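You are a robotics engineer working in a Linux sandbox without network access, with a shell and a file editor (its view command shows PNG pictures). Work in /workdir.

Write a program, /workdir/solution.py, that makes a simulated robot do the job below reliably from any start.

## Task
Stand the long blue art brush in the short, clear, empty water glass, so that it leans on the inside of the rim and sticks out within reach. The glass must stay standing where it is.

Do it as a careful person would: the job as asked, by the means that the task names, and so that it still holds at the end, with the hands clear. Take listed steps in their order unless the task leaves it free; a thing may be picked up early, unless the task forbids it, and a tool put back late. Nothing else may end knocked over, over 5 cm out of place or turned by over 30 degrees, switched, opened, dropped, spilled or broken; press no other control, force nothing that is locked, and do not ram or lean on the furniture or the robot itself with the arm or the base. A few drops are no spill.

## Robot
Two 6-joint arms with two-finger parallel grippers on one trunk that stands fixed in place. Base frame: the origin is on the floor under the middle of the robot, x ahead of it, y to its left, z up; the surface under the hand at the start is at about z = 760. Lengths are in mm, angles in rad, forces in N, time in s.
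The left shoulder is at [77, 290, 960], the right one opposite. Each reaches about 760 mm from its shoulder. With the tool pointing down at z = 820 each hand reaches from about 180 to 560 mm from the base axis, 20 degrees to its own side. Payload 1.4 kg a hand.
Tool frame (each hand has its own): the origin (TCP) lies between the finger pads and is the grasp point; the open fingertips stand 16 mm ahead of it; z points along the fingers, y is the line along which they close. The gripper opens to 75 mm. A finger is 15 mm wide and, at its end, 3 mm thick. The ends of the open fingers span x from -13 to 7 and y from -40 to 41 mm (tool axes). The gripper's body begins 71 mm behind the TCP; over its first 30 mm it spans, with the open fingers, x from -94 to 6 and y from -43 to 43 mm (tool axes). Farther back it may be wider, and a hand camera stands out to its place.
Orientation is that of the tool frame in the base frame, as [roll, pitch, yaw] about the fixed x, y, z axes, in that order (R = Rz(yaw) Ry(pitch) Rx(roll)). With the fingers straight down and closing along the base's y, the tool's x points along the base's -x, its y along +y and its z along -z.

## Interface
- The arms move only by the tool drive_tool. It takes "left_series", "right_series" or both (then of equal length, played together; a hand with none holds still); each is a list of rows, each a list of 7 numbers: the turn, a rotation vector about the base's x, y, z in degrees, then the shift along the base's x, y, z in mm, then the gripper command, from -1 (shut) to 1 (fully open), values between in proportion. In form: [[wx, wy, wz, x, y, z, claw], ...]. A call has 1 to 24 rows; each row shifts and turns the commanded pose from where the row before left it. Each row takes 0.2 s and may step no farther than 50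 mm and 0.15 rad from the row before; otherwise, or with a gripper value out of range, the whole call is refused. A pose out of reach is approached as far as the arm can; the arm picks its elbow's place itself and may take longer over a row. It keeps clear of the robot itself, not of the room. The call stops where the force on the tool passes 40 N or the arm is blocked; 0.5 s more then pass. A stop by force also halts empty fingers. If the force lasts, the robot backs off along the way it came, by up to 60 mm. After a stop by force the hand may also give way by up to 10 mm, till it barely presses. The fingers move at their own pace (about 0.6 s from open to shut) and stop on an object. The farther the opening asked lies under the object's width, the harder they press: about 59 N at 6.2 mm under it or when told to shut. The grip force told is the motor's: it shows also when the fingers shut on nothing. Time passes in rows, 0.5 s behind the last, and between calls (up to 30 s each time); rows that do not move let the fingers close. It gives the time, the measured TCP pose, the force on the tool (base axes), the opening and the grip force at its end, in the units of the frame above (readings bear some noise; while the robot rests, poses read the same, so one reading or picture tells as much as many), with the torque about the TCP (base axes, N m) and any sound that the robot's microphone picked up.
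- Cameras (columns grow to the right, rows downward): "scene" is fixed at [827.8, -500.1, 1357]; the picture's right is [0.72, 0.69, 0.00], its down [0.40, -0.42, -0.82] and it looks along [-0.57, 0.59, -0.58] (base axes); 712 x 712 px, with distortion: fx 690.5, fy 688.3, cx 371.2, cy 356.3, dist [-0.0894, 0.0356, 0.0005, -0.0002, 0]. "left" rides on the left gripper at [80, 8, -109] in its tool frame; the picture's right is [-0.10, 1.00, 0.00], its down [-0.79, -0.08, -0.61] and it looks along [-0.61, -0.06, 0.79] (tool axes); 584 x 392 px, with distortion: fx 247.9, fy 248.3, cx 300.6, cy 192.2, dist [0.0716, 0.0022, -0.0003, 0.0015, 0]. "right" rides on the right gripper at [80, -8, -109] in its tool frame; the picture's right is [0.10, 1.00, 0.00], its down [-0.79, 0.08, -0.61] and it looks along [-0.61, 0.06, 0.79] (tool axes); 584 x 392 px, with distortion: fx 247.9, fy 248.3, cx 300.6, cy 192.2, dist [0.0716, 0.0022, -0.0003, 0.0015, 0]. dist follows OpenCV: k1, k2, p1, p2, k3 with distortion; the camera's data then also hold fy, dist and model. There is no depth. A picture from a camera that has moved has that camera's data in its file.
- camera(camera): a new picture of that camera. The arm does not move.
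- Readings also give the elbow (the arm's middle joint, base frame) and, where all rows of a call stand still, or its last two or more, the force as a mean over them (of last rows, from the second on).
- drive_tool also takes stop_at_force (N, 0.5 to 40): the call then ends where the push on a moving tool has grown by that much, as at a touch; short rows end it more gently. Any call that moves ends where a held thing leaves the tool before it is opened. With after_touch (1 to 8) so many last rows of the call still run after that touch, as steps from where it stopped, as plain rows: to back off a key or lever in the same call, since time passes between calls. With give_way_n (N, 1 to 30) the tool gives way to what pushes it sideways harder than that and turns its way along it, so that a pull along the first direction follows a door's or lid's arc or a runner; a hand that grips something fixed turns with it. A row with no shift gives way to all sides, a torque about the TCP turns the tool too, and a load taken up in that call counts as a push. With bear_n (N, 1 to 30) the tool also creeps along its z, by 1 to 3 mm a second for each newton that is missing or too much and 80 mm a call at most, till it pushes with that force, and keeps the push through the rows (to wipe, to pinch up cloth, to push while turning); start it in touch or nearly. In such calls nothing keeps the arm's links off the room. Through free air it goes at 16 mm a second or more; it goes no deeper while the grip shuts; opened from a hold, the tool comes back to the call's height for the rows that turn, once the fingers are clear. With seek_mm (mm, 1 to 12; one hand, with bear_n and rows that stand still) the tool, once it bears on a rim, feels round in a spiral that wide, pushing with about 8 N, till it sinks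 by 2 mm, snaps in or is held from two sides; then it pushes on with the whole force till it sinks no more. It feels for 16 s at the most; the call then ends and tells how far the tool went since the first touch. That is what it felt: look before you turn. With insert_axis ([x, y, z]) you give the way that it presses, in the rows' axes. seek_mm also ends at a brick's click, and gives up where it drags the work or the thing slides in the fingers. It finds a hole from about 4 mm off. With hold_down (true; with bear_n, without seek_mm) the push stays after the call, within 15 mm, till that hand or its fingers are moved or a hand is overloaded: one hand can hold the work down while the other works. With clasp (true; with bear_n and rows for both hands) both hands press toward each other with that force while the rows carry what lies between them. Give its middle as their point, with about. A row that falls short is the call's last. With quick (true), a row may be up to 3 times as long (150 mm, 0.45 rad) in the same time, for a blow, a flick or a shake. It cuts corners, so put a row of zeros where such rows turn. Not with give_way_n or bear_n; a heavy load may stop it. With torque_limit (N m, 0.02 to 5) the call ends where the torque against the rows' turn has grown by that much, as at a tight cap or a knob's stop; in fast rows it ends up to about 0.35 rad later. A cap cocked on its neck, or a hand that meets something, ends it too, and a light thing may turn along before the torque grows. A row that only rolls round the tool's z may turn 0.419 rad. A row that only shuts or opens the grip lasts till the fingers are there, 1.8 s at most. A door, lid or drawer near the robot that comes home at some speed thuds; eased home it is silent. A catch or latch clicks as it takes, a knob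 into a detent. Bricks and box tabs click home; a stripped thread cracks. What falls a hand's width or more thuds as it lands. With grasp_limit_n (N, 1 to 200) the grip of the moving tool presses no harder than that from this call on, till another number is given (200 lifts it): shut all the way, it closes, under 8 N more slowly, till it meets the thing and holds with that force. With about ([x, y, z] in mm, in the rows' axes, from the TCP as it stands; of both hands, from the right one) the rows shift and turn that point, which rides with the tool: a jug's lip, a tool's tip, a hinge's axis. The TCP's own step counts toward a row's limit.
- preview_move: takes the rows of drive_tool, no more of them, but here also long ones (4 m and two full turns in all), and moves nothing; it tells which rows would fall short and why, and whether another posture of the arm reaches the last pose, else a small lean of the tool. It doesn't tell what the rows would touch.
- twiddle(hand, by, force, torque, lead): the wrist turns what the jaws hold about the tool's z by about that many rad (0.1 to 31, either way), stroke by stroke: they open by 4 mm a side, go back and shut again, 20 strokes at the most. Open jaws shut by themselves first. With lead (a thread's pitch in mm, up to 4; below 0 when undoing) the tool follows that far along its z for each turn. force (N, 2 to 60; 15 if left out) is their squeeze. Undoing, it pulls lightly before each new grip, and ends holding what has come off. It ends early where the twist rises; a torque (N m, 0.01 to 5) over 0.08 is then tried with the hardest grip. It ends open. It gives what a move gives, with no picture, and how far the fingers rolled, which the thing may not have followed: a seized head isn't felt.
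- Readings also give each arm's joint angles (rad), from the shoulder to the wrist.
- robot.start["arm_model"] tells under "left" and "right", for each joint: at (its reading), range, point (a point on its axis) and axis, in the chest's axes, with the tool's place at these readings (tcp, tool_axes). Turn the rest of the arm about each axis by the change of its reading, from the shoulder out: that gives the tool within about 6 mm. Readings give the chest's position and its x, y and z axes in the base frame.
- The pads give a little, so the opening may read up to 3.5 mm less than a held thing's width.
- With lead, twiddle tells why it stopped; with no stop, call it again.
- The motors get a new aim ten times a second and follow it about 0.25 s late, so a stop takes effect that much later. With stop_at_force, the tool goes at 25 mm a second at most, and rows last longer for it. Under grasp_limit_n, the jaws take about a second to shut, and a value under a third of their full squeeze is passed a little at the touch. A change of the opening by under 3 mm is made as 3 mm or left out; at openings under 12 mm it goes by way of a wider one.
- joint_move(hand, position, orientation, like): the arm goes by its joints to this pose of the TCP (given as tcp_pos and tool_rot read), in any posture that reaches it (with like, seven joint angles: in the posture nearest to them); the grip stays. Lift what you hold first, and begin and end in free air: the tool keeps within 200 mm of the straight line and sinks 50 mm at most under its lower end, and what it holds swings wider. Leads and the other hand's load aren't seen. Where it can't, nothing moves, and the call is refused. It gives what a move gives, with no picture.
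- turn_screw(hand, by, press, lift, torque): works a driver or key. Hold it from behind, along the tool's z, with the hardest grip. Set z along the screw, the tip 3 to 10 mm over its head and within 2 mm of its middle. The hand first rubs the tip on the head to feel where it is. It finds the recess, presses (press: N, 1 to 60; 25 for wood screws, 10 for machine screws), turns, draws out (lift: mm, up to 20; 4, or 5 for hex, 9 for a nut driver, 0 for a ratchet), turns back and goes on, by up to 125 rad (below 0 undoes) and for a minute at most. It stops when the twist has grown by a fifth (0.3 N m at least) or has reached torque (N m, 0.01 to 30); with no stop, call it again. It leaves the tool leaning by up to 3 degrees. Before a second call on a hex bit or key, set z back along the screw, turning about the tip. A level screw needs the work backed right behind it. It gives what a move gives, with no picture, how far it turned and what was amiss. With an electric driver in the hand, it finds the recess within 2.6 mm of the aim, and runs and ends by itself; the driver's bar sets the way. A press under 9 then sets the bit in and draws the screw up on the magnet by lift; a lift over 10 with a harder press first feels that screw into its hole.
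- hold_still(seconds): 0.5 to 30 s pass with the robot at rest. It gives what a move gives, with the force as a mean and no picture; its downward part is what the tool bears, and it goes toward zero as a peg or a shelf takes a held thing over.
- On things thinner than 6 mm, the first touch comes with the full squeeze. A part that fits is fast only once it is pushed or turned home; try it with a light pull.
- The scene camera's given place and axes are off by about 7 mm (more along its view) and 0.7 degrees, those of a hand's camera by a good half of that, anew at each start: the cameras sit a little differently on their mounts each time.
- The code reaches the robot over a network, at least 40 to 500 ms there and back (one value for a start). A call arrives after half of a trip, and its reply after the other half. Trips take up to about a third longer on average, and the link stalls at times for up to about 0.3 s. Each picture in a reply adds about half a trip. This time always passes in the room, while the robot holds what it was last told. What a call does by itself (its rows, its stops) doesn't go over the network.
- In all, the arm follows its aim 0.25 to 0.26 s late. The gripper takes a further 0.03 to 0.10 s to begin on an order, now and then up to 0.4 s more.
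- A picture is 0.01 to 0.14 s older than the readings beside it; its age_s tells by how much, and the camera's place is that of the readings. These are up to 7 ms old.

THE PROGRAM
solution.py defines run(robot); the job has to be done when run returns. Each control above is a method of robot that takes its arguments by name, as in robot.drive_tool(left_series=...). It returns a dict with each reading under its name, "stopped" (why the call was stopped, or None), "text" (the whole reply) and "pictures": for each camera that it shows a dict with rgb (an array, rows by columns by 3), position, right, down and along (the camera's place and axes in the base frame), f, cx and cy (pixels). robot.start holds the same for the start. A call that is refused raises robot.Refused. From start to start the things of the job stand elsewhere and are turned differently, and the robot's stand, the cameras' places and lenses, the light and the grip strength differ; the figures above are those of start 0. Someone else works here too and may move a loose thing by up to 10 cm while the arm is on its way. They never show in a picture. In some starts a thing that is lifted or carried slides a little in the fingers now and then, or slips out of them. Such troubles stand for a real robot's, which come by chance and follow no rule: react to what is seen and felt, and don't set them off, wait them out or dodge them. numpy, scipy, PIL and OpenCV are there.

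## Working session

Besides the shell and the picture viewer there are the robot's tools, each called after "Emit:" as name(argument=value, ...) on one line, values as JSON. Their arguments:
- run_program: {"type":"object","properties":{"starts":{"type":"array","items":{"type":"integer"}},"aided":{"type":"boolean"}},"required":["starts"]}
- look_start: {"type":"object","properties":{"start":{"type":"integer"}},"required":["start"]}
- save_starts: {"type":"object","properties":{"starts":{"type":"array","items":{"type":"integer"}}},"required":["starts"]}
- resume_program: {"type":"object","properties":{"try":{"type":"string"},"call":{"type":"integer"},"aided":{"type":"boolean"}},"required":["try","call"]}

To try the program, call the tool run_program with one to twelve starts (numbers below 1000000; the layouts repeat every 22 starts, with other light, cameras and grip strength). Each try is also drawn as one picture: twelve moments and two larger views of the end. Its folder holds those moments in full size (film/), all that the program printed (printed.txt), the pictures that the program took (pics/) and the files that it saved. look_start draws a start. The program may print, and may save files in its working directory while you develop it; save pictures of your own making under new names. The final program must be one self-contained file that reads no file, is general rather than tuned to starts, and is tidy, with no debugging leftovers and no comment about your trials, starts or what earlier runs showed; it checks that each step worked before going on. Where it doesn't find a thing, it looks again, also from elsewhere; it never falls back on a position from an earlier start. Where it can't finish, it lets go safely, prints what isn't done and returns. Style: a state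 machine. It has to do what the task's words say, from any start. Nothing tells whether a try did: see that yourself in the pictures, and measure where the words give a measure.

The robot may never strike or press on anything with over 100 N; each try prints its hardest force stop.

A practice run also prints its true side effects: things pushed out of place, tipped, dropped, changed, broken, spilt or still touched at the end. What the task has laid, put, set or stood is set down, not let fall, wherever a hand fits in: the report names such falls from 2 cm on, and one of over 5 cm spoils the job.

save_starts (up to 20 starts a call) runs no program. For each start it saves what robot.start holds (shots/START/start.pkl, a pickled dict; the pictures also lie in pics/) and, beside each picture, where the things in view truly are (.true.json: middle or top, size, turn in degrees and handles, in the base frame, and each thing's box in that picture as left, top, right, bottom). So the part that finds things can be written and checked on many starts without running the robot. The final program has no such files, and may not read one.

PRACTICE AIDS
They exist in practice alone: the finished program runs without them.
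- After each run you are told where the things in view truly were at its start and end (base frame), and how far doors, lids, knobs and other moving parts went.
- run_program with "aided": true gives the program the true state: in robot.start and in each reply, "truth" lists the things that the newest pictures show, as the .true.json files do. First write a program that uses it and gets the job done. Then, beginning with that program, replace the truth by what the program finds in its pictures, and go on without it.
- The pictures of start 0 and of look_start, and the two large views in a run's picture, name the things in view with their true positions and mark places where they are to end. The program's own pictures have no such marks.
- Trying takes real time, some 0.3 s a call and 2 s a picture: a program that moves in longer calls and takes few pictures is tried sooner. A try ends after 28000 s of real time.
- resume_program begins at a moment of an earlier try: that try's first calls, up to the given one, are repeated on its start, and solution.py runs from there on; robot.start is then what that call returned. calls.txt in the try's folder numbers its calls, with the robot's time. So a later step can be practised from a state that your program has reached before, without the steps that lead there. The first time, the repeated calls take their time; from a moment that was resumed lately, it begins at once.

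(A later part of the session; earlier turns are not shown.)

Emit:
run_program(starts=[322,323,324,325,326,327,328,329,330,331,332])

```text
start 322: the program ran to its end; ended at 89 s after 53 calls; force stops 0; side effects: none; picture: runs/032_start322/film.png
truly, at the start (base frame, mm): art brush middle [501.0, 159.0, 765.0], turned 79.0 degrees; water jar top [373.0, -13.0, 769.0], turned -125.0 degrees; brush water glass middle [373.0, -13.0, 815.0], turned -125.0 degrees; yellow blending tool middle [392.0, -329.0, 796.0], turned -135.0 degrees; pink dye pad lid middle [518.0, -245.0, 778.0], turned -111.0 degrees; wooden stamp middle [304.0, -382.0, 772.0], turned -127.0 degrees; pink dye ink pad middle [518.0, -245.0, 773.0], turned -111.0 degrees; coral dye pad lid middle [503.0, -283.0, 778.0], turned -111.0 degrees; coral dye ink pad middle [503.0, -283.0, 773.0], turned -111.0 degrees; pink blending tool middle [442.0, -378.0, 796.0], turned -135.0 degrees; wooden stamp middle [361.0, -417.0, 772.0], turned -141.0 degrees; orange card flap middle [643.0, -184.0, 768.0], turned to -0.0 degrees (shut 0.0, open 178.0)
truly, at the end (base frame, mm): art brush middle [354.0, 8.0, 869.0], turned 146.0 degrees; water jar top [373.0, -13.0, 769.0], turned -125.0 degrees; pink dye pad lid middle [518.0, -245.0, 778.0], turned -111.0 degrees; pink dye ink pad middle [518.0, -245.0, 773.0], turned -111.0 degrees; brush water glass middle [373.0, -13.0, 815.0], turned -125.0 degrees; orange card flap middle [643.0, -184.0, 768.0], turned to -0.0 degrees (shut 0.0, open 178.0); orange greeting card middle [664.0, -222.0, 767.0], turned -156.0 degrees; glass craft mat middle [737.0, -175.0, 763.0], turned -135.0 degrees; pale pink greeting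 card front middle [736.0, -249.0, 771.0], turned to -0.0 degrees (shut 0.0, open 178.0); pale pink greeting card middle [735.0, -249.0, 770.0], turned -149.0 degrees; pink mousse lid middle [671.0, -400.0, 799.0], turned -133.0 degrees; pink mousse jar middle [671.0, -400.0, 784.0], turned -133.0 degrees; dragonfly greeting card front middle [775.0, -140.0, 771.0], turned to -0.0 degrees (shut 0.0, open 178.0); dragonfly greeting card middle [775.0, -140.0, 769.0], turned -130.0 degrees
truly, parts that move: orange card flap turns from 0 (shut) to 178 (open) degrees: -0 at the start, -0 to -0 on the way, -0 at the end; pale pink greeting card front turns from 0 (shut) to 178 (open) degrees: -0 at the start, -0 to -0 on the way, -0 at the end; dragonfly greeting card front turns from 0 (shut) to 178 (open) degrees: -0 at the start, -0 to -0 on the way, -0 at the end; leaf folder flap turns from 0 (shut) to 178 (open) degrees: -0 at the start, -0 to -0 on the way, -0 at the end; flower folder flap turns from 0 (shut) to 178 (open) degrees: -0 at the start, -0 to -0 on the way, -0 at the end
survey
plan
post_lookout
approach
descend
  the brush is not under the hand
step_back
survey
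plan
post_lookout
approach
descend
pinch
carry
aim
insert
release
verify
finish
Done: the brush stands in the glass and leans on the rim.

start 323: the program ran to its end; ended at 75 s after 45 calls; force stops 0; side effects: none; picture: runs/032_start323/film.png
truly, at the start (base frame, mm): art brush middle [532.0, 144.0, 765.0], turned -13.0 degrees; water jar top [422.0, -37.0, 769.0], turned 78.0 degrees; brush water glass middle [422.0, -37.0, 815.0], turned 78.0 degrees; pink dye pad lid middle [483.0, -280.0, 778.0], turned -111.0 degrees; yellow blending tool middle [357.0, -364.0, 796.0], turned -135.0 degrees; pink dye ink pad middle [483.0, -280.0, 773.0], turned -111.0 degrees; coral dye pad lid middle [468.0, -318.0, 778.0], turned -111.0 degrees; coral dye ink pad middle [468.0, -318.0, 773.0], turned -111.0 degrees; pink blending tool middle [407.0, -414.0, 796.0], turned -135.0 degrees; wooden stamp middle [269.0, -417.0, 772.0], turned -127.0 degrees; orange card flap middle [608.0, -219.0, 768.0], turned to -0.0 degrees (shut 0.0, open 178.0); wooden stamp middle [325.0, -453.0, 772.0], turned -141.0 degrees; yellow pigment pad lid middle [567.0, -380.0, 815.0], turned -164.0 degrees; yellow pigment ink pad middle [567.0, -380.0, 809.0], turned -164.0 degrees; orange greeting card middle [629.0, -258.0, 767.0], turned -156.0 degrees; red pigment pad lid middle [569.0, -379.0, 797.0], turned -159.0 degrees
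truly, at the end (base frame, mm): art brush middle [398.0, -25.0, 868.0], turned -26.0 degrees; water jar top [422.0, -37.0, 769.0], turned 78.0 degrees; brush water glass middle [422.0, -37.0, 815.0], turned 78.0 degrees; pink dye pad lid middle [483.0, -280.0, 778.0], turned -111.0 degrees; pink dye ink pad middle [483.0, -280.0, 773.0], turned -111.0 degrees; coral dye pad lid middle [468.0, -318.0, 778.0], turned -111.0 degrees; orange card flap middle [608.0, -219.0, 768.0], turned to -0.0 degrees (shut 0.0, open 178.0); coral dye ink pad middle [468.0, -318.0, 773.0], turned -111.0 degrees; yellow pigment pad lid middle [567.0, -380.0, 815.0], turned -164.0 degrees; orange greeting card middle [629.0, -258.0, 767.0], turned -156.0 degrees; yellow pigment ink pad middle [567.0, -380.0, 809.0], turned -164.0 degrees; red pigment pad lid middle [569.0, -379.0, 797.0], turned -159.0 degrees; red pigment ink pad middle [569.0, -379.0, 791.0], turned -159.0 degrees; yellow blending tool middle [357.0, -364.0, 796.0], turned -135.0 degrees; green pigment pad lid middle [569.0, -375.0, 779.0], turned -157.0 degrees; green pigment ink pad middle [569.0, -375.0, 773.0], turned -157.0 degrees
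truly, parts that move: orange card flap turns from 0 (shut) to 178 (open) degrees: -0 at the start, -0 to -0 on the way, -0 at the end
survey
plan
post_lookout
approach
descend
pinch
carry
aim
insert
release
verify
finish
Done: the brush stands in the glass and leans on the rim.

start 324: the program ran to its end; ended at 59 s after 41 calls; force stops 0; side effects: none; picture: runs/032_start324/film.png
truly, at the start (base frame, mm): art brush middle [588.0, 154.0, 765.0], turned 99.0 degrees; water jar top [367.0, -29.0, 769.0], turned 27.0 degrees; brush water glass middle [367.0, -29.0, 815.0], turned 27.0 degrees; pink dye pad lid middle [483.0, -280.0, 778.0], turned -111.0 degrees; yellow blending tool middle [357.0, -364.0, 796.0], turned -135.0 degrees; pink dye ink pad middle [483.0, -280.0, 773.0], turned -111.0 degrees; coral dye pad lid middle [468.0, -318.0, 778.0], turned -111.0 degrees; coral dye ink pad middle [468.0, -318.0, 773.0], turned -111.0 degrees; wooden stamp middle [269.0, -417.0, 772.0], turned -127.0 degrees; pink blending tool middle [407.0, -414.0, 796.0], turned -135.0 degrees; orange card flap middle [608.0, -219.0, 768.0], turned to -0.0 degrees (shut 0.0, open 178.0)
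truly, at the end (base frame, mm): art brush middle [342.0, -17.0, 868.0], turned 159.0 degrees; water jar top [367.0, -29.0, 769.0], turned 27.0 degrees; brush water glass middle [367.0, -29.0, 815.0], turned 27.0 degrees; pink dye pad lid middle [483.0, -280.0, 778.0], turned -111.0 degrees; coral dye pad lid middle [468.0, -318.0, 778.0], turned -111.0 degrees; pink dye ink pad middle [483.0, -280.0, 773.0], turned -111.0 degrees; coral dye ink pad middle [468.0, -318.0, 773.0], turned -111.0 degrees; yellow blending tool middle [357.0, -364.0, 796.0], turned -135.0 degrees; pink blending tool middle [407.0, -414.0, 796.0], turned -135.0 degrees; green pigment pad lid middle [569.0, -375.0, 779.0], turned -157.0 degrees; orange card flap middle [608.0, -219.0, 768.0], turned to -0.0 degrees (shut 0.0, open 178.0); green pigment ink pad middle [569.0, -375.0, 773.0], turned -157.0 degrees; orange greeting card middle [629.0, -258.0, 767.0], turned -156.0 degrees; wooden stamp middle [269.0, -417.0, 772.0], turned -127.0 degrees; pink mousse jar middle [635.0, -435.0, 784.0], turned -133.0 degrees; pale pink greeting card front middle [700.0, -284.0, 771.0], turned to -0.0 degrees (shut 0.0, open 178.0)
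truly, parts that move: orange card flap turns from 0 (shut) to 178 (open) degrees: -0 at the start, -0 to -0 on the way, -0 at the end; pale pink greeting card front turns from 0 (shut) to 178 (open) degrees: -0 at the start, -0 to -0 on the way, -0 at the end; dragonfly greeting card front turns from 0 (shut) to 178 (open) degrees: -0 at the start, -0 to -0 on the way, -0 at the end; leaf folder flap turns from 0 (shut) to 178 (open) degrees: -0 at the start, -0 to -0 on the way, -0 at the end; flower folder flap turns from 0 (shut) to 178 (open) degrees: -0 at the start, -0 to -0 on the way, -0 at the end
survey
plan
post_lookout
approach
descend
pinch
carry
aim
insert
release
verify
finish
Done: the brush stands in the glass and leans on the rim.

start 325: the program ran to its end; ended at 71 s after 55 calls; force stops 0; side effects: none; picture: runs/032_start325/film.png
truly, at the start (base frame, mm): art brush middle [465.0, 101.0, 765.0], turned -18.0 degrees; water jar top [395.0, 8.0, 769.0], turned 151.0 degrees; brush water glass middle [395.0, 8.0, 815.0], turned 151.0 degrees; pink dye pad lid middle [447.0, -245.0, 778.0], turned -111.0 degrees; pink dye ink pad middle [447.0, -245.0, 773.0], turned -111.0 degrees; coral dye pad lid middle [433.0, -283.0, 778.0], turned -111.0 degrees; yellow blending tool middle [322.0, -329.0, 796.0], turned -135.0 degrees; coral dye ink pad middle [433.0, -283.0, 773.0], turned -111.0 degrees; pink blending tool middle [371.0, -378.0, 796.0], turned -135.0 degrees; orange card flap middle [573.0, -184.0, 768.0], turned to -0.0 degrees (shut 0.0, open 178.0); wooden stamp middle [233.0, -382.0, 772.0], turned -127.0 degrees; yellow pigment pad lid middle [531.0, -345.0, 815.0], turned -164.0 degrees; yellow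 pigment ink pad middle [531.0, -345.0, 809.0], turned -164.0 degrees; orange greeting card middle [593.0, -222.0, 767.0], turned -156.0 degrees; red pigment pad lid middle [533.0, -344.0, 797.0], turned -159.0 degrees; wooden stamp middle [290.0, -417.0, 772.0], turned -141.0 degrees
truly, at the end (base frame, mm): art brush middle [370.0, -2.0, 868.0], turned 20.0 degrees; water jar top [395.0, 8.0, 769.0], turned 151.0 degrees; orange card flap middle [573.0, -184.0, 768.0], turned to -0.0 degrees (shut 0.0, open 178.0); brush water glass middle [395.0, 8.0, 815.0], turned 151.0 degrees; pink dye pad lid middle [447.0, -245.0, 778.0], turned -111.0 degrees; orange greeting card middle [593.0, -222.0, 767.0], turned -156.0 degrees; pink dye ink pad middle [447.0, -245.0, 773.0], turned -111.0 degrees; glass craft mat middle [666.0, -175.0, 763.0], turned -135.0 degrees; dragonfly greeting card front middle [704.0, -140.0, 771.0], turned to -0.0 degrees (shut 0.0, open 178.0); dragonfly greeting card middle [704.0, -140.0, 769.0], turned -130.0 degrees; coral dye pad lid middle [433.0, -283.0, 778.0], turned -111.0 degrees; yellow pigment pad lid middle [531.0, -345.0, 815.0], turned -164.0 degrees; coral dye ink pad middle [433.0, -283.0, 773.0], turned -111.0 degrees; yellow pigment ink pad middle [531.0, -345.0, 809.0], turned -164.0 degrees; pale pink greeting card front middle [665.0, -249.0, 771.0], turned to -0.0 degrees (shut 0.0, open 178.0); red pigment pad lid middle [533.0, -344.0, 797.0], turned -159.0 degrees
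truly, parts that move: orange card flap turns from 0 (shut) to 178 (open) degrees: -0 at the start, -0 to -0 on the way, -0 at the end; leaf folder flap turns from 0 (shut) to 178 (open) degrees: -0 at the start, -0 to -0 on the way, -0 at the end; dragonfly greeting card front turns from 0 (shut) to 178 (open) degrees: -0 at the start, -0 to -0 on the way, -0 at the end; flower folder flap turns from 0 (shut) to 178 (open) degrees: -0 at the start, -0 to -0 on the way, -0 at the end; pale pink greeting card front turns from 0 (shut) to 178 (open) degrees: -0 at the start, -0 to -0 on the way, -0 at the end
survey
plan
post_lookout
approach
descend
  the brush is not under the hand
step_back
survey
plan
post_lookout
approach
descend
pinch
carry
aim
insert
release
verify
finish
Done: the brush stands in the glass and leans on the rim.

start 326: the program ran to its end; ended at 58 s after 41 calls; force stops 0; side effects: none; picture: runs/032_start326/film.png
truly, at the start (base frame, mm): art brush middle [559.0, 128.0, 765.0], turned 1.0 degrees; water jar top [375.0, -1.0, 769.0], turned -121.0 degrees; brush water glass middle [375.0, -1.0, 815.0], turned -121.0 degrees; pink dye pad lid middle [447.0, -245.0, 778.0], turned -111.0 degrees; pink dye ink pad middle [447.0, -245.0, 773.0], turned -111.0 degrees; yellow blending tool middle [322.0, -329.0, 796.0], turned -135.0 degrees; coral dye pad lid middle [433.0, -283.0, 778.0], turned -111.0 degrees; coral dye ink pad middle [433.0, -283.0, 773.0], turned -111.0 degrees; wooden stamp middle [233.0, -382.0, 772.0], turned -127.0 degrees; pink blending tool middle [371.0, -378.0, 796.0], turned -135.0 degrees; orange card flap middle [573.0, -184.0, 768.0], turned to -0.0 degrees (shut 0.0, open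 178.0); wooden stamp middle [290.0, -417.0, 772.0], turned -141.0 degrees; orange greeting card middle [593.0, -222.0, 767.0], turned -156.0 degrees; yellow pigment pad lid middle [531.0, -345.0, 815.0], turned -164.0 degrees; yellow pigment ink pad middle [531.0, -345.0, 809.0], turned -164.0 degrees; red pigment pad lid middle [533.0, -344.0, 797.0], turned -159.0 degrees
truly, at the end (base frame, mm): art brush middle [349.0, 8.0, 868.0], turned -21.0 degrees; brush water glass middle [375.0, -1.0, 815.0], turned -121.0 degrees; pink dye pad lid middle [447.0, -245.0, 778.0], turned -111.0 degrees; pink dye ink pad middle [447.0, -245.0, 773.0], turned -111.0 degrees; orange card flap middle [573.0, -184.0, 768.0], turned to -0.0 degrees (shut 0.0, open 178.0); coral dye pad lid middle [433.0, -283.0, 778.0], turned -111.0 degrees; orange greeting card middle [593.0, -222.0, 767.0], turned -156.0 degrees; yellow pigment pad lid middle [531.0, -345.0, 815.0], turned -164.0 degrees; yellow pigment ink pad middle [531.0, -345.0, 809.0], turned -164.0 degrees; red pigment pad lid middle [533.0, -344.0, 797.0], turned -159.0 degrees; red pigment ink pad middle [533.0, -344.0, 791.0], turned -159.0 degrees; green pigment pad lid middle [534.0, -340.0, 779.0], turned -157.0 degrees; yellow blending tool middle [322.0, -329.0, 796.0], turned -135.0 degrees; glass craft mat middle [666.0, -175.0, 763.0], turned -135.0 degrees; green pigment ink pad middle [534.0, -340.0, 773.0], turned -157.0 degrees; pale pink greeting card front middle [665.0, -249.0, 771.0], turned to -0.0 degrees (shut 0.0, open 178.0)
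truly, parts that move: orange card flap turns from 0 (shut) to 178 (open) degrees: -0 at the start, -0 to -0 on the way, -0 at the end; leaf folder flap turns from 0 (shut) to 178 (open) degrees: -0 at the start, -0 to -0 on the way, -0 at the end; dragonfly greeting card front turns from 0 (shut) to 178 (open) degrees: -0 at the start, -0 to -0 on the way, -0 at the end; flower folder flap turns from 0 (shut) to 178 (open) degrees: -0 at the start, -0 to -0 on the way, -0 at the end; pale pink greeting card front turns from 0 (shut) to 178 (open) degrees: -0 at the start, -0 to -0 on the way, -0 at the end
survey
plan
post_lookout
approach
descend
pinch
carry
aim
insert
release
verify
finish
Done: the brush stands in the glass and leans on the rim.

start 327: the program ran to its end; ended at 69 s after 41 calls; force stops 0; side effects: none; picture: runs/032_start327/film.png
truly, at the start (base frame, mm): art brush middle [485.0, 182.0, 765.0], turned -121.0 degrees; water jar top [436.0, 8.0, 769.0], turned 47.0 degrees; brush water glass middle [436.0, 8.0, 815.0], turned 47.0 degrees; pink dye pad lid middle [483.0, -280.0, 778.0], turned -111.0 degrees; yellow blending tool middle [357.0, -364.0, 796.0], turned -135.0 degrees; pink dye ink pad middle [483.0, -280.0, 773.0], turned -111.0 degrees; coral dye pad lid middle [468.0, -318.0, 778.0], turned -111.0 degrees; coral dye ink pad middle [468.0, -318.0, 773.0], turned -111.0 degrees; pink blending tool middle [407.0, -414.0, 796.0], turned -135.0 degrees; orange card flap middle [608.0, -219.0, 768.0], turned to -0.0 degrees (shut 0.0, open 178.0)
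truly, at the end (base frame, mm): art brush middle [427.0, -17.0, 868.0], turned 64.0 degrees; water jar top [436.0, 8.0, 769.0], turned 47.0 degrees; brush water glass middle [436.0, 8.0, 815.0], turned 47.0 degrees; orange card flap middle [608.0, -219.0, 768.0], turned to -0.0 degrees (shut 0.0, open 178.0); orange greeting card middle [629.0, -258.0, 767.0], turned -156.0 degrees
truly, parts that move: orange card flap turns from 0 (shut) to 178 (open) degrees: -0 at the start, -0 to -0 on the way, -0 at the end; leaf folder flap turns from 0 (shut) to 178 (open) degrees: -0 at the start, -0 to -0 on the way, -0 at the end; dragonfly greeting card front turns from 0 (shut) to 178 (open) degrees: -0 at the start, -0 to -0 on the way, -0 at the end
survey
plan
post_lookout
approach
descend
pinch
carry
aim
insert
release
verify
finish
Done: the brush stands in the glass and leans on the rim.

start 328: the program ran to its end; ended at 62 s after 43 calls; force stops 0; side effects: none; picture: runs/032_start328/film.png
truly, at the start (base frame, mm): art brush middle [563.0, 140.0, 765.0], turned -81.0 degrees; water jar top [431.0, -9.0, 769.0], turned 28.0 degrees; brush water glass middle [431.0, -9.0, 815.0], turned 28.0 degrees; yellow blending tool middle [392.0, -329.0, 796.0], turned -135.0 degrees; pink dye pad lid middle [518.0, -245.0, 778.0], turned -111.0 degrees; pink dye ink pad middle [518.0, -245.0, 773.0], turned -111.0 degrees; coral dye pad lid middle [503.0, -283.0, 778.0], turned -111.0 degrees; coral dye ink pad middle [503.0, -283.0, 773.0], turned -111.0 degrees; wooden stamp middle [304.0, -382.0, 772.0], turned -127.0 degrees; pink blending tool middle [442.0, -378.0, 796.0], turned -135.0 degrees; wooden stamp middle [361.0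, -417.0, 772.0], turned -141.0 degrees; orange card flap middle [643.0, -184.0, 768.0], turned to -0.0 degrees (shut 0.0, open 178.0)
truly, at the end (base frame, mm): art brush middle [413.0, 12.0, 868.0], turned -39.0 degrees; water jar top [431.0, -9.0, 769.0], turned 28.0 degrees; pink dye pad lid middle [518.0, -245.0, 778.0], turned -111.0 degrees; pink dye ink pad middle [518.0, -245.0, 773.0], turned -111.0 degrees; brush water glass middle [431.0, -9.0, 815.0], turned 28.0 degrees; orange card flap middle [643.0, -184.0, 768.0], turned to -0.0 degrees (shut 0.0, open 178.0); orange greeting card middle [664.0, -222.0, 767.0], turned -156.0 degrees; glass craft mat middle [737.0, -175.0, 763.0], turned -135.0 degrees; dragonfly greeting card front middle [775.0, -140.0, 771.0], turned to -0.0 degrees (shut 0.0, open 178.0); dragonfly greeting card middle [775.0, -140.0, 769.0], turned -130.0 degrees
truly, parts that move: orange card flap turns from 0 (shut) to 178 (open) degrees: -0 at the start, -0 to -0 on the way, -0 at the end; pale pink greeting card front turns from 0 (shut) to 178 (open) degrees: -0 at the start, -0 to -0 on the way, -0 at the end; dragonfly greeting card front turns from 0 (shut) to 178 (open) degrees: -0 at the start, -0 to -0 on the way, -0 at the end; leaf folder flap turns from 0 (shut) to 178 (open) degrees: -0 at the start, -0 to -0 on the way, -0 at the end; flower folder flap turns from 0 (shut) to 178 (open) degrees: -0 at the start, -0 to -0 on the way, -0 at the end
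survey
plan
post_lookout
approach
descend
pinch
carry
aim
insert
release
verify
finish
Done: the brush stands in the glass and leans on the rim.

start 329: the program ran to its end; ended at 65 s after 43 calls; force stops 0; side effects: none; picture: runs/032_start329/film.png
truly, at the start (base frame, mm): art brush middle [544.0, 208.0, 765.0], turned -165.0 degrees; water jar top [366.0, -68.0, 769.0], turned -6.0 degrees; brush water glass middle [366.0, -68.0, 815.0], turned -6.0 degrees; pink dye pad lid middle [483.0, -280.0, 778.0], turned -111.0 degrees; pink dye ink pad middle [483.0, -280.0, 773.0], turned -111.0 degrees; yellow blending tool middle [357.0, -364.0, 796.0], turned -135.0 degrees; coral dye pad lid middle [468.0, -318.0, 778.0], turned -111.0 degrees; coral dye ink pad middle [468.0, -318.0, 773.0], turned -111.0 degrees; orange card flap middle [608.0, -219.0, 768.0], turned to -0.0 degrees (shut 0.0, open 178.0); pink blending tool middle [407.0, -414.0, 796.0], turned -135.0 degrees; wooden stamp middle [269.0, -417.0, 772.0], turned -127.0 degrees; orange greeting card middle [629.0, -258.0, 767.0], turned -156.0 degrees; yellow pigment pad lid middle [567.0, -380.0, 815.0], turned -164.0 degrees; yellow pigment ink pad middle [567.0, -380.0, 809.0], turned -164.0 degrees; wooden stamp middle [325.0, -453.0, 772.0], turned -141.0 degrees; red pigment pad lid middle [569.0, -379.0, 797.0], turned -159.0 degrees
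truly, at the end (base frame, mm): art brush middle [380.0, -44.0, 869.0], turned 47.0 degrees; water jar top [366.0, -68.0, 769.0], turned -6.0 degrees; brush water glass middle [366.0, -68.0, 815.0], turned -6.0 degrees; yellow blending tool middle [357.0, -364.0, 796.0], turned -135.0 degrees; wooden stamp middle [269.0, -417.0, 772.0], turned -127.0 degrees; pink dye pad lid middle [483.0, -280.0, 778.0], turned -111.0 degrees; pink dye ink pad middle [483.0, -280.0, 773.0], turned -111.0 degrees; coral dye pad lid middle [468.0, -318.0, 778.0], turned -111.0 degrees; coral dye ink pad middle [468.0, -318.0, 773.0], turned -111.0 degrees; pink blending tool middle [407.0, -414.0, 796.0], turned -135.0 degrees; wooden stamp middle [325.0, -453.0, 772.0], turned -141.0 degrees
truly, parts that move: orange card flap turns from 0 (shut) to 178 (open) degrees: -0 at the start, -0 to -0 on the way, -0 at the end; leaf folder flap turns from 0 (shut) to 178 (open) degrees: -0 at the start, -0 to -0 on the way, -0 at the end; flower folder flap turns from 0 (shut) to 178 (open) degrees: -0 at the start, -0 to -0 on the way, -0 at the end; dragonfly greeting card front turns from 0 (shut) to 178 (open) degrees: -0 at the start, -0 to -0 on the way, -0 at the end
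survey
plan
post_lookout
approach
descend
pinch
carry
aim
insert
release
verify
finish
Done: the brush stands in the glass and leans on the rim.

start 330: the program ran to its end; ended at 78 s after 50 calls; force stops 0; side effects: none; picture: runs/032_start330/film.png
truly, at the start (base frame, mm): art brush middle [565.0, 149.0, 765.0], turned -13.0 degrees; water jar top [344.0, -185.0, 769.0], turned 97.0 degrees; brush water glass middle [344.0, -185.0, 815.0], turned 97.0 degrees; pink dye pad lid middle [447.0, -315.0, 778.0], turned -111.0 degrees; pink dye ink pad middle [447.0, -315.0, 773.0], turned -111.0 degrees; coral dye pad lid middle [433.0, -354.0, 778.0], turned -111.0 degrees; coral dye ink pad middle [433.0, -354.0, 773.0], turned -111.0 degrees; yellow blending tool middle [322.0, -400.0, 796.0], turned -135.0 degrees; orange card flap middle [573.0, -255.0, 768.0], turned to -0.0 degrees (shut 0.0, open 178.0); pink blending tool middle [371.0, -449.0, 796.0], turned -135.0 degrees; yellow pigment pad lid middle [531.0, -416.0, 815.0], turned -164.0 degrees; yellow pigment ink pad middle [531.0, -416.0, 809.0], turned -164.0 degrees; orange greeting card middle [593.0, -293.0, 767.0], turned -156.0 degrees; red pigment pad lid middle [533.0, -414.0, 797.0], turned -159.0 degrees; red pigment ink pad middle [533.0, -414.0, 791.0], turned -159.0 degrees; green pigment pad lid middle [534.0, -411.0, 779.0], turned -157.0 degrees
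truly, at the end (base frame, mm): art brush middle [324.0, -163.0, 876.0], turned -38.0 degrees; water jar top [344.0, -185.0, 769.0], turned 97.0 degrees; yellow pigment pad lid middle [531.0, -416.0, 815.0], turned -164.0 degrees; yellow pigment ink pad middle [531.0, -416.0, 809.0], turned -164.0 degrees; red pigment pad lid middle [533.0, -414.0, 797.0], turned -159.0 degrees; red pigment ink pad middle [533.0, -414.0, 791.0], turned -159.0 degrees; pink dye pad lid middle [447.0, -315.0, 778.0], turned -111.0 degrees; coral dye pad lid middle [433.0, -354.0, 778.0], turned -111.0 degrees; green pigment pad lid middle [534.0, -411.0, 779.0], turned -157.0 degrees; pink dye ink pad middle [447.0, -315.0, 773.0], turned -111.0 degrees; brush water glass middle [344.0, -185.0, 815.0], turned 97.0 degrees; coral dye ink pad middle [433.0, -354.0, 773.0], turned -111.0 degrees; green pigment ink pad middle [534.0, -411.0, 773.0], turned -157.0 degrees; orange greeting card middle [593.0, -293.0, 767.0], turned -156.0 degrees; orange card flap middle [573.0, -255.0, 768.0], turned to -0.0 degrees (shut 0.0, open 178.0); pink mousse lid middle [600.0, -470.0, 799.0], turned -133.0 degrees
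truly, parts that move: orange card flap turns from 0 (shut) to 178 (open) degrees: -0 at the start, -0 to -0 on the way, -0 at the end; punch lever turns from 0 (shut) to 15 (open) degrees: -0 at the start, -0 to -0 on the way, -0 at the end
survey
plan
post_lookout
approach
descend
pinch
carry
aim
insert
release
verify
finish
Done: the brush stands in the glass and leans on the rim.

start 331: the program ran to its end; ended at 77 s after 49 calls; force stops 0; side effects: none; picture: runs/032_start331/film.png
truly, at the start (base frame, mm): art brush middle [493.0, 49.0, 765.0], turned 127.0 degrees; water jar top [409.0, -7.0, 769.0], turned -176.0 degrees; brush water glass middle [409.0, -7.0, 815.0], turned -176.0 degrees; yellow blending tool middle [357.0, -364.0, 796.0], turned -135.0 degrees; pink dye pad lid middle [483.0, -280.0, 778.0], turned -111.0 degrees; pink dye ink pad middle [483.0, -280.0, 773.0], turned -111.0 degrees; coral dye pad lid middle [468.0, -318.0, 778.0], turned -111.0 degrees; coral dye ink pad middle [468.0, -318.0, 773.0], turned -111.0 degrees; pink blending tool middle [407.0, -414.0, 796.0], turned -135.0 degrees; wooden stamp middle [269.0, -417.0, 772.0], turned -127.0 degrees; orange card flap middle [608.0, -219.0, 768.0], turned to -0.0 degrees (shut 0.0, open 178.0); wooden stamp middle [325.0, -453.0, 772.0], turned -141.0 degrees; yellow pigment pad lid middle [567.0, -380.0, 815.0], turned -164.0 degrees; yellow pigment ink pad middle [567.0, -380.0, 809.0], turned -164.0 degrees; red pigment pad lid middle [569.0, -379.0, 797.0], turned -159.0 degrees; orange greeting card middle [629.0, -258.0, 767.0], turned -156.0 degrees
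truly, at the end (base frame, mm): art brush middle [391.0, 14.0, 869.0], turned 146.0 degrees; water jar top [409.0, -7.0, 769.0], turned -176.0 degrees; pink dye pad lid middle [483.0, -280.0, 778.0], turned -111.0 degrees; brush water glass middle [409.0, -7.0, 815.0], turned -176.0 degrees; pink dye ink pad middle [483.0, -280.0, 773.0], turned -111.0 degrees; orange card flap middle [608.0, -219.0, 768.0], turned to -0.0 degrees (shut 0.0, open 178.0); coral dye pad lid middle [468.0, -318.0, 778.0], turned -111.0 degrees; coral dye ink pad middle [468.0, -318.0, 773.0], turned -111.0 degrees; orange greeting card middle [629.0, -258.0, 767.0], turned -156.0 degrees; glass craft mat middle [702.0, -210.0, 763.0], turned -135.0 degrees; pale pink greeting card front middle [700.0, -284.0, 771.0], turned to -0.0 degrees (shut 0.0, open 178.0); yellow blending tool middle [357.0, -364.0, 796.0], turned -135.0 degrees; pale pink greeting card middle [700.0, -284.0, 770.0], turned -149.0 degrees; dragonfly greeting card front middle [739.0, -175.0, 771.0], turned to -0.0 degrees (shut 0.0, open 178.0); dragonfly greeting card middle [739.0, -175.0, 769.0], turned -130.0 degrees; wooden stamp middle [325.0, -453.0, 772.0], turned -141.0 degrees
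truly, parts that move: orange card flap turns from 0 (shut) to 178 (open) degrees: -0 at the start, -0 to -0 on the way, -0 at the end; pale pink greeting card front turns from 0 (shut) to 178 (open) degrees: -0 at the start, -0 to -0 on the way, -0 at the end; dragonfly greeting card front turns from 0 (shut) to 178 (open) degrees: -0 at the start, -0 to -0 on the way, -0 at the end; leaf folder flap turns from 0 (shut) to 178 (open) degrees: -0 at the start, -0 to -0 on the way, -0 at the end
survey
plan
post_lookout
approach
descend
pinch
carry
aim
insert
release
verify
finish
Done: the brush stands in the glass and leans on the rim.

start 332: the program ran to its end; ended at 59 s after 42 calls; force stops 0; side effects: none; picture: runs/032_start332/film.png
truly, at the start (base frame, mm): art brush middle [540.0, 71.0, 765.0], turned -132.0 degrees; water jar top [440.0, -148.0, 769.0], turned -110.0 degrees; brush water glass middle [440.0, -148.0, 815.0], turned -110.0 degrees; pink dye pad lid middle [518.0, -315.0, 778.0], turned -111.0 degrees; yellow blending tool middle [392.0, -400.0, 796.0], turned -135.0 degrees; pink dye ink pad middle [518.0, -315.0, 773.0], turned -111.0 degrees; coral dye pad lid middle [503.0, -354.0, 778.0], turned -111.0 degrees; coral dye ink pad middle [503.0, -354.0, 773.0], turned -111.0 degrees; pink blending tool middle [442.0, -449.0, 796.0], turned -135.0 degrees; wooden stamp middle [304.0, -453.0, 772.0], turned -127.0 degrees; orange card flap middle [643.0, -255.0, 768.0], turned to -0.0 degrees (shut 0.0, open 178.0); wooden stamp middle [361.0, -488.0, 772.0], turned -141.0 degrees; yellow pigment pad lid middle [602.0, -416.0, 815.0], turned -164.0 degrees; yellow pigment ink pad middle [602.0, -416.0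, 809.0], turned -164.0 degrees; red pigment pad lid middle [604.0, -414.0, 797.0], turned -159.0 degrees; orange greeting card middle [664.0, -293.0, 767.0], turned -156.0 degrees
truly, at the end (base frame, mm): art brush middle [414.0, -157.0, 869.0], turned -155.0 degrees; water jar top [440.0, -148.0, 769.0], turned -110.0 degrees; brush water glass middle [440.0, -148.0, 815.0], turned -110.0 degrees; yellow blending tool middle [392.0, -400.0, 796.0], turned -135.0 degrees; pink dye pad lid middle [518.0, -315.0, 778.0], turned -111.0 degrees; pink dye ink pad middle [518.0, -315.0, 773.0], turned -111.0 degrees; coral dye pad lid middle [503.0, -354.0, 778.0], turned -111.0 degrees; coral dye ink pad middle [503.0, -354.0, 773.0], turned -111.0 degrees; pink blending tool middle [442.0, -449.0, 796.0], turned -135.0 degrees; wooden stamp middle [361.0, -488.0, 772.0], turned -141.0 degrees
truly, parts that move: orange card flap turns from 0 (shut) to 178 (open) degrees: -0 at the start, -0 to -0 on the way, -0 at the end; dragonfly greeting card front turns from 0 (shut) to 178 (open) degrees: -0 at the start, -0 to -0 on the way, -0 at the end; leaf folder flap turns from 0 (shut) to 178 (open) degrees: -0 at the start, -0 to -0 on the way, -0 at the end; flower folder flap turns from 0 (shut) to 178 (open) degrees: -0 at the start, -0 to -0 on the way, -0 at the end
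survey
plan
post_lookout
approach
descend
pinch
carry
aim
insert
release
verify
finish
Done: the brush stands in the glass and leans on the rim.
```

```bash
cd /workdir; ls; ls runs | tail -15; cmp solution.py runs/032_start332/solution.py && echo same; wc -l solution.py
```

```text
dev
dev_list.py
pics
runs
shots
solution.py
src
start0
031_start2
031_start3
031_start311
031_start66
032_start322
032_start323
032_start324
032_start325
032_start326
032_start327
032_start328
032_start329
032_start330
032_start331
032_start332
same
1616 solution.py
```

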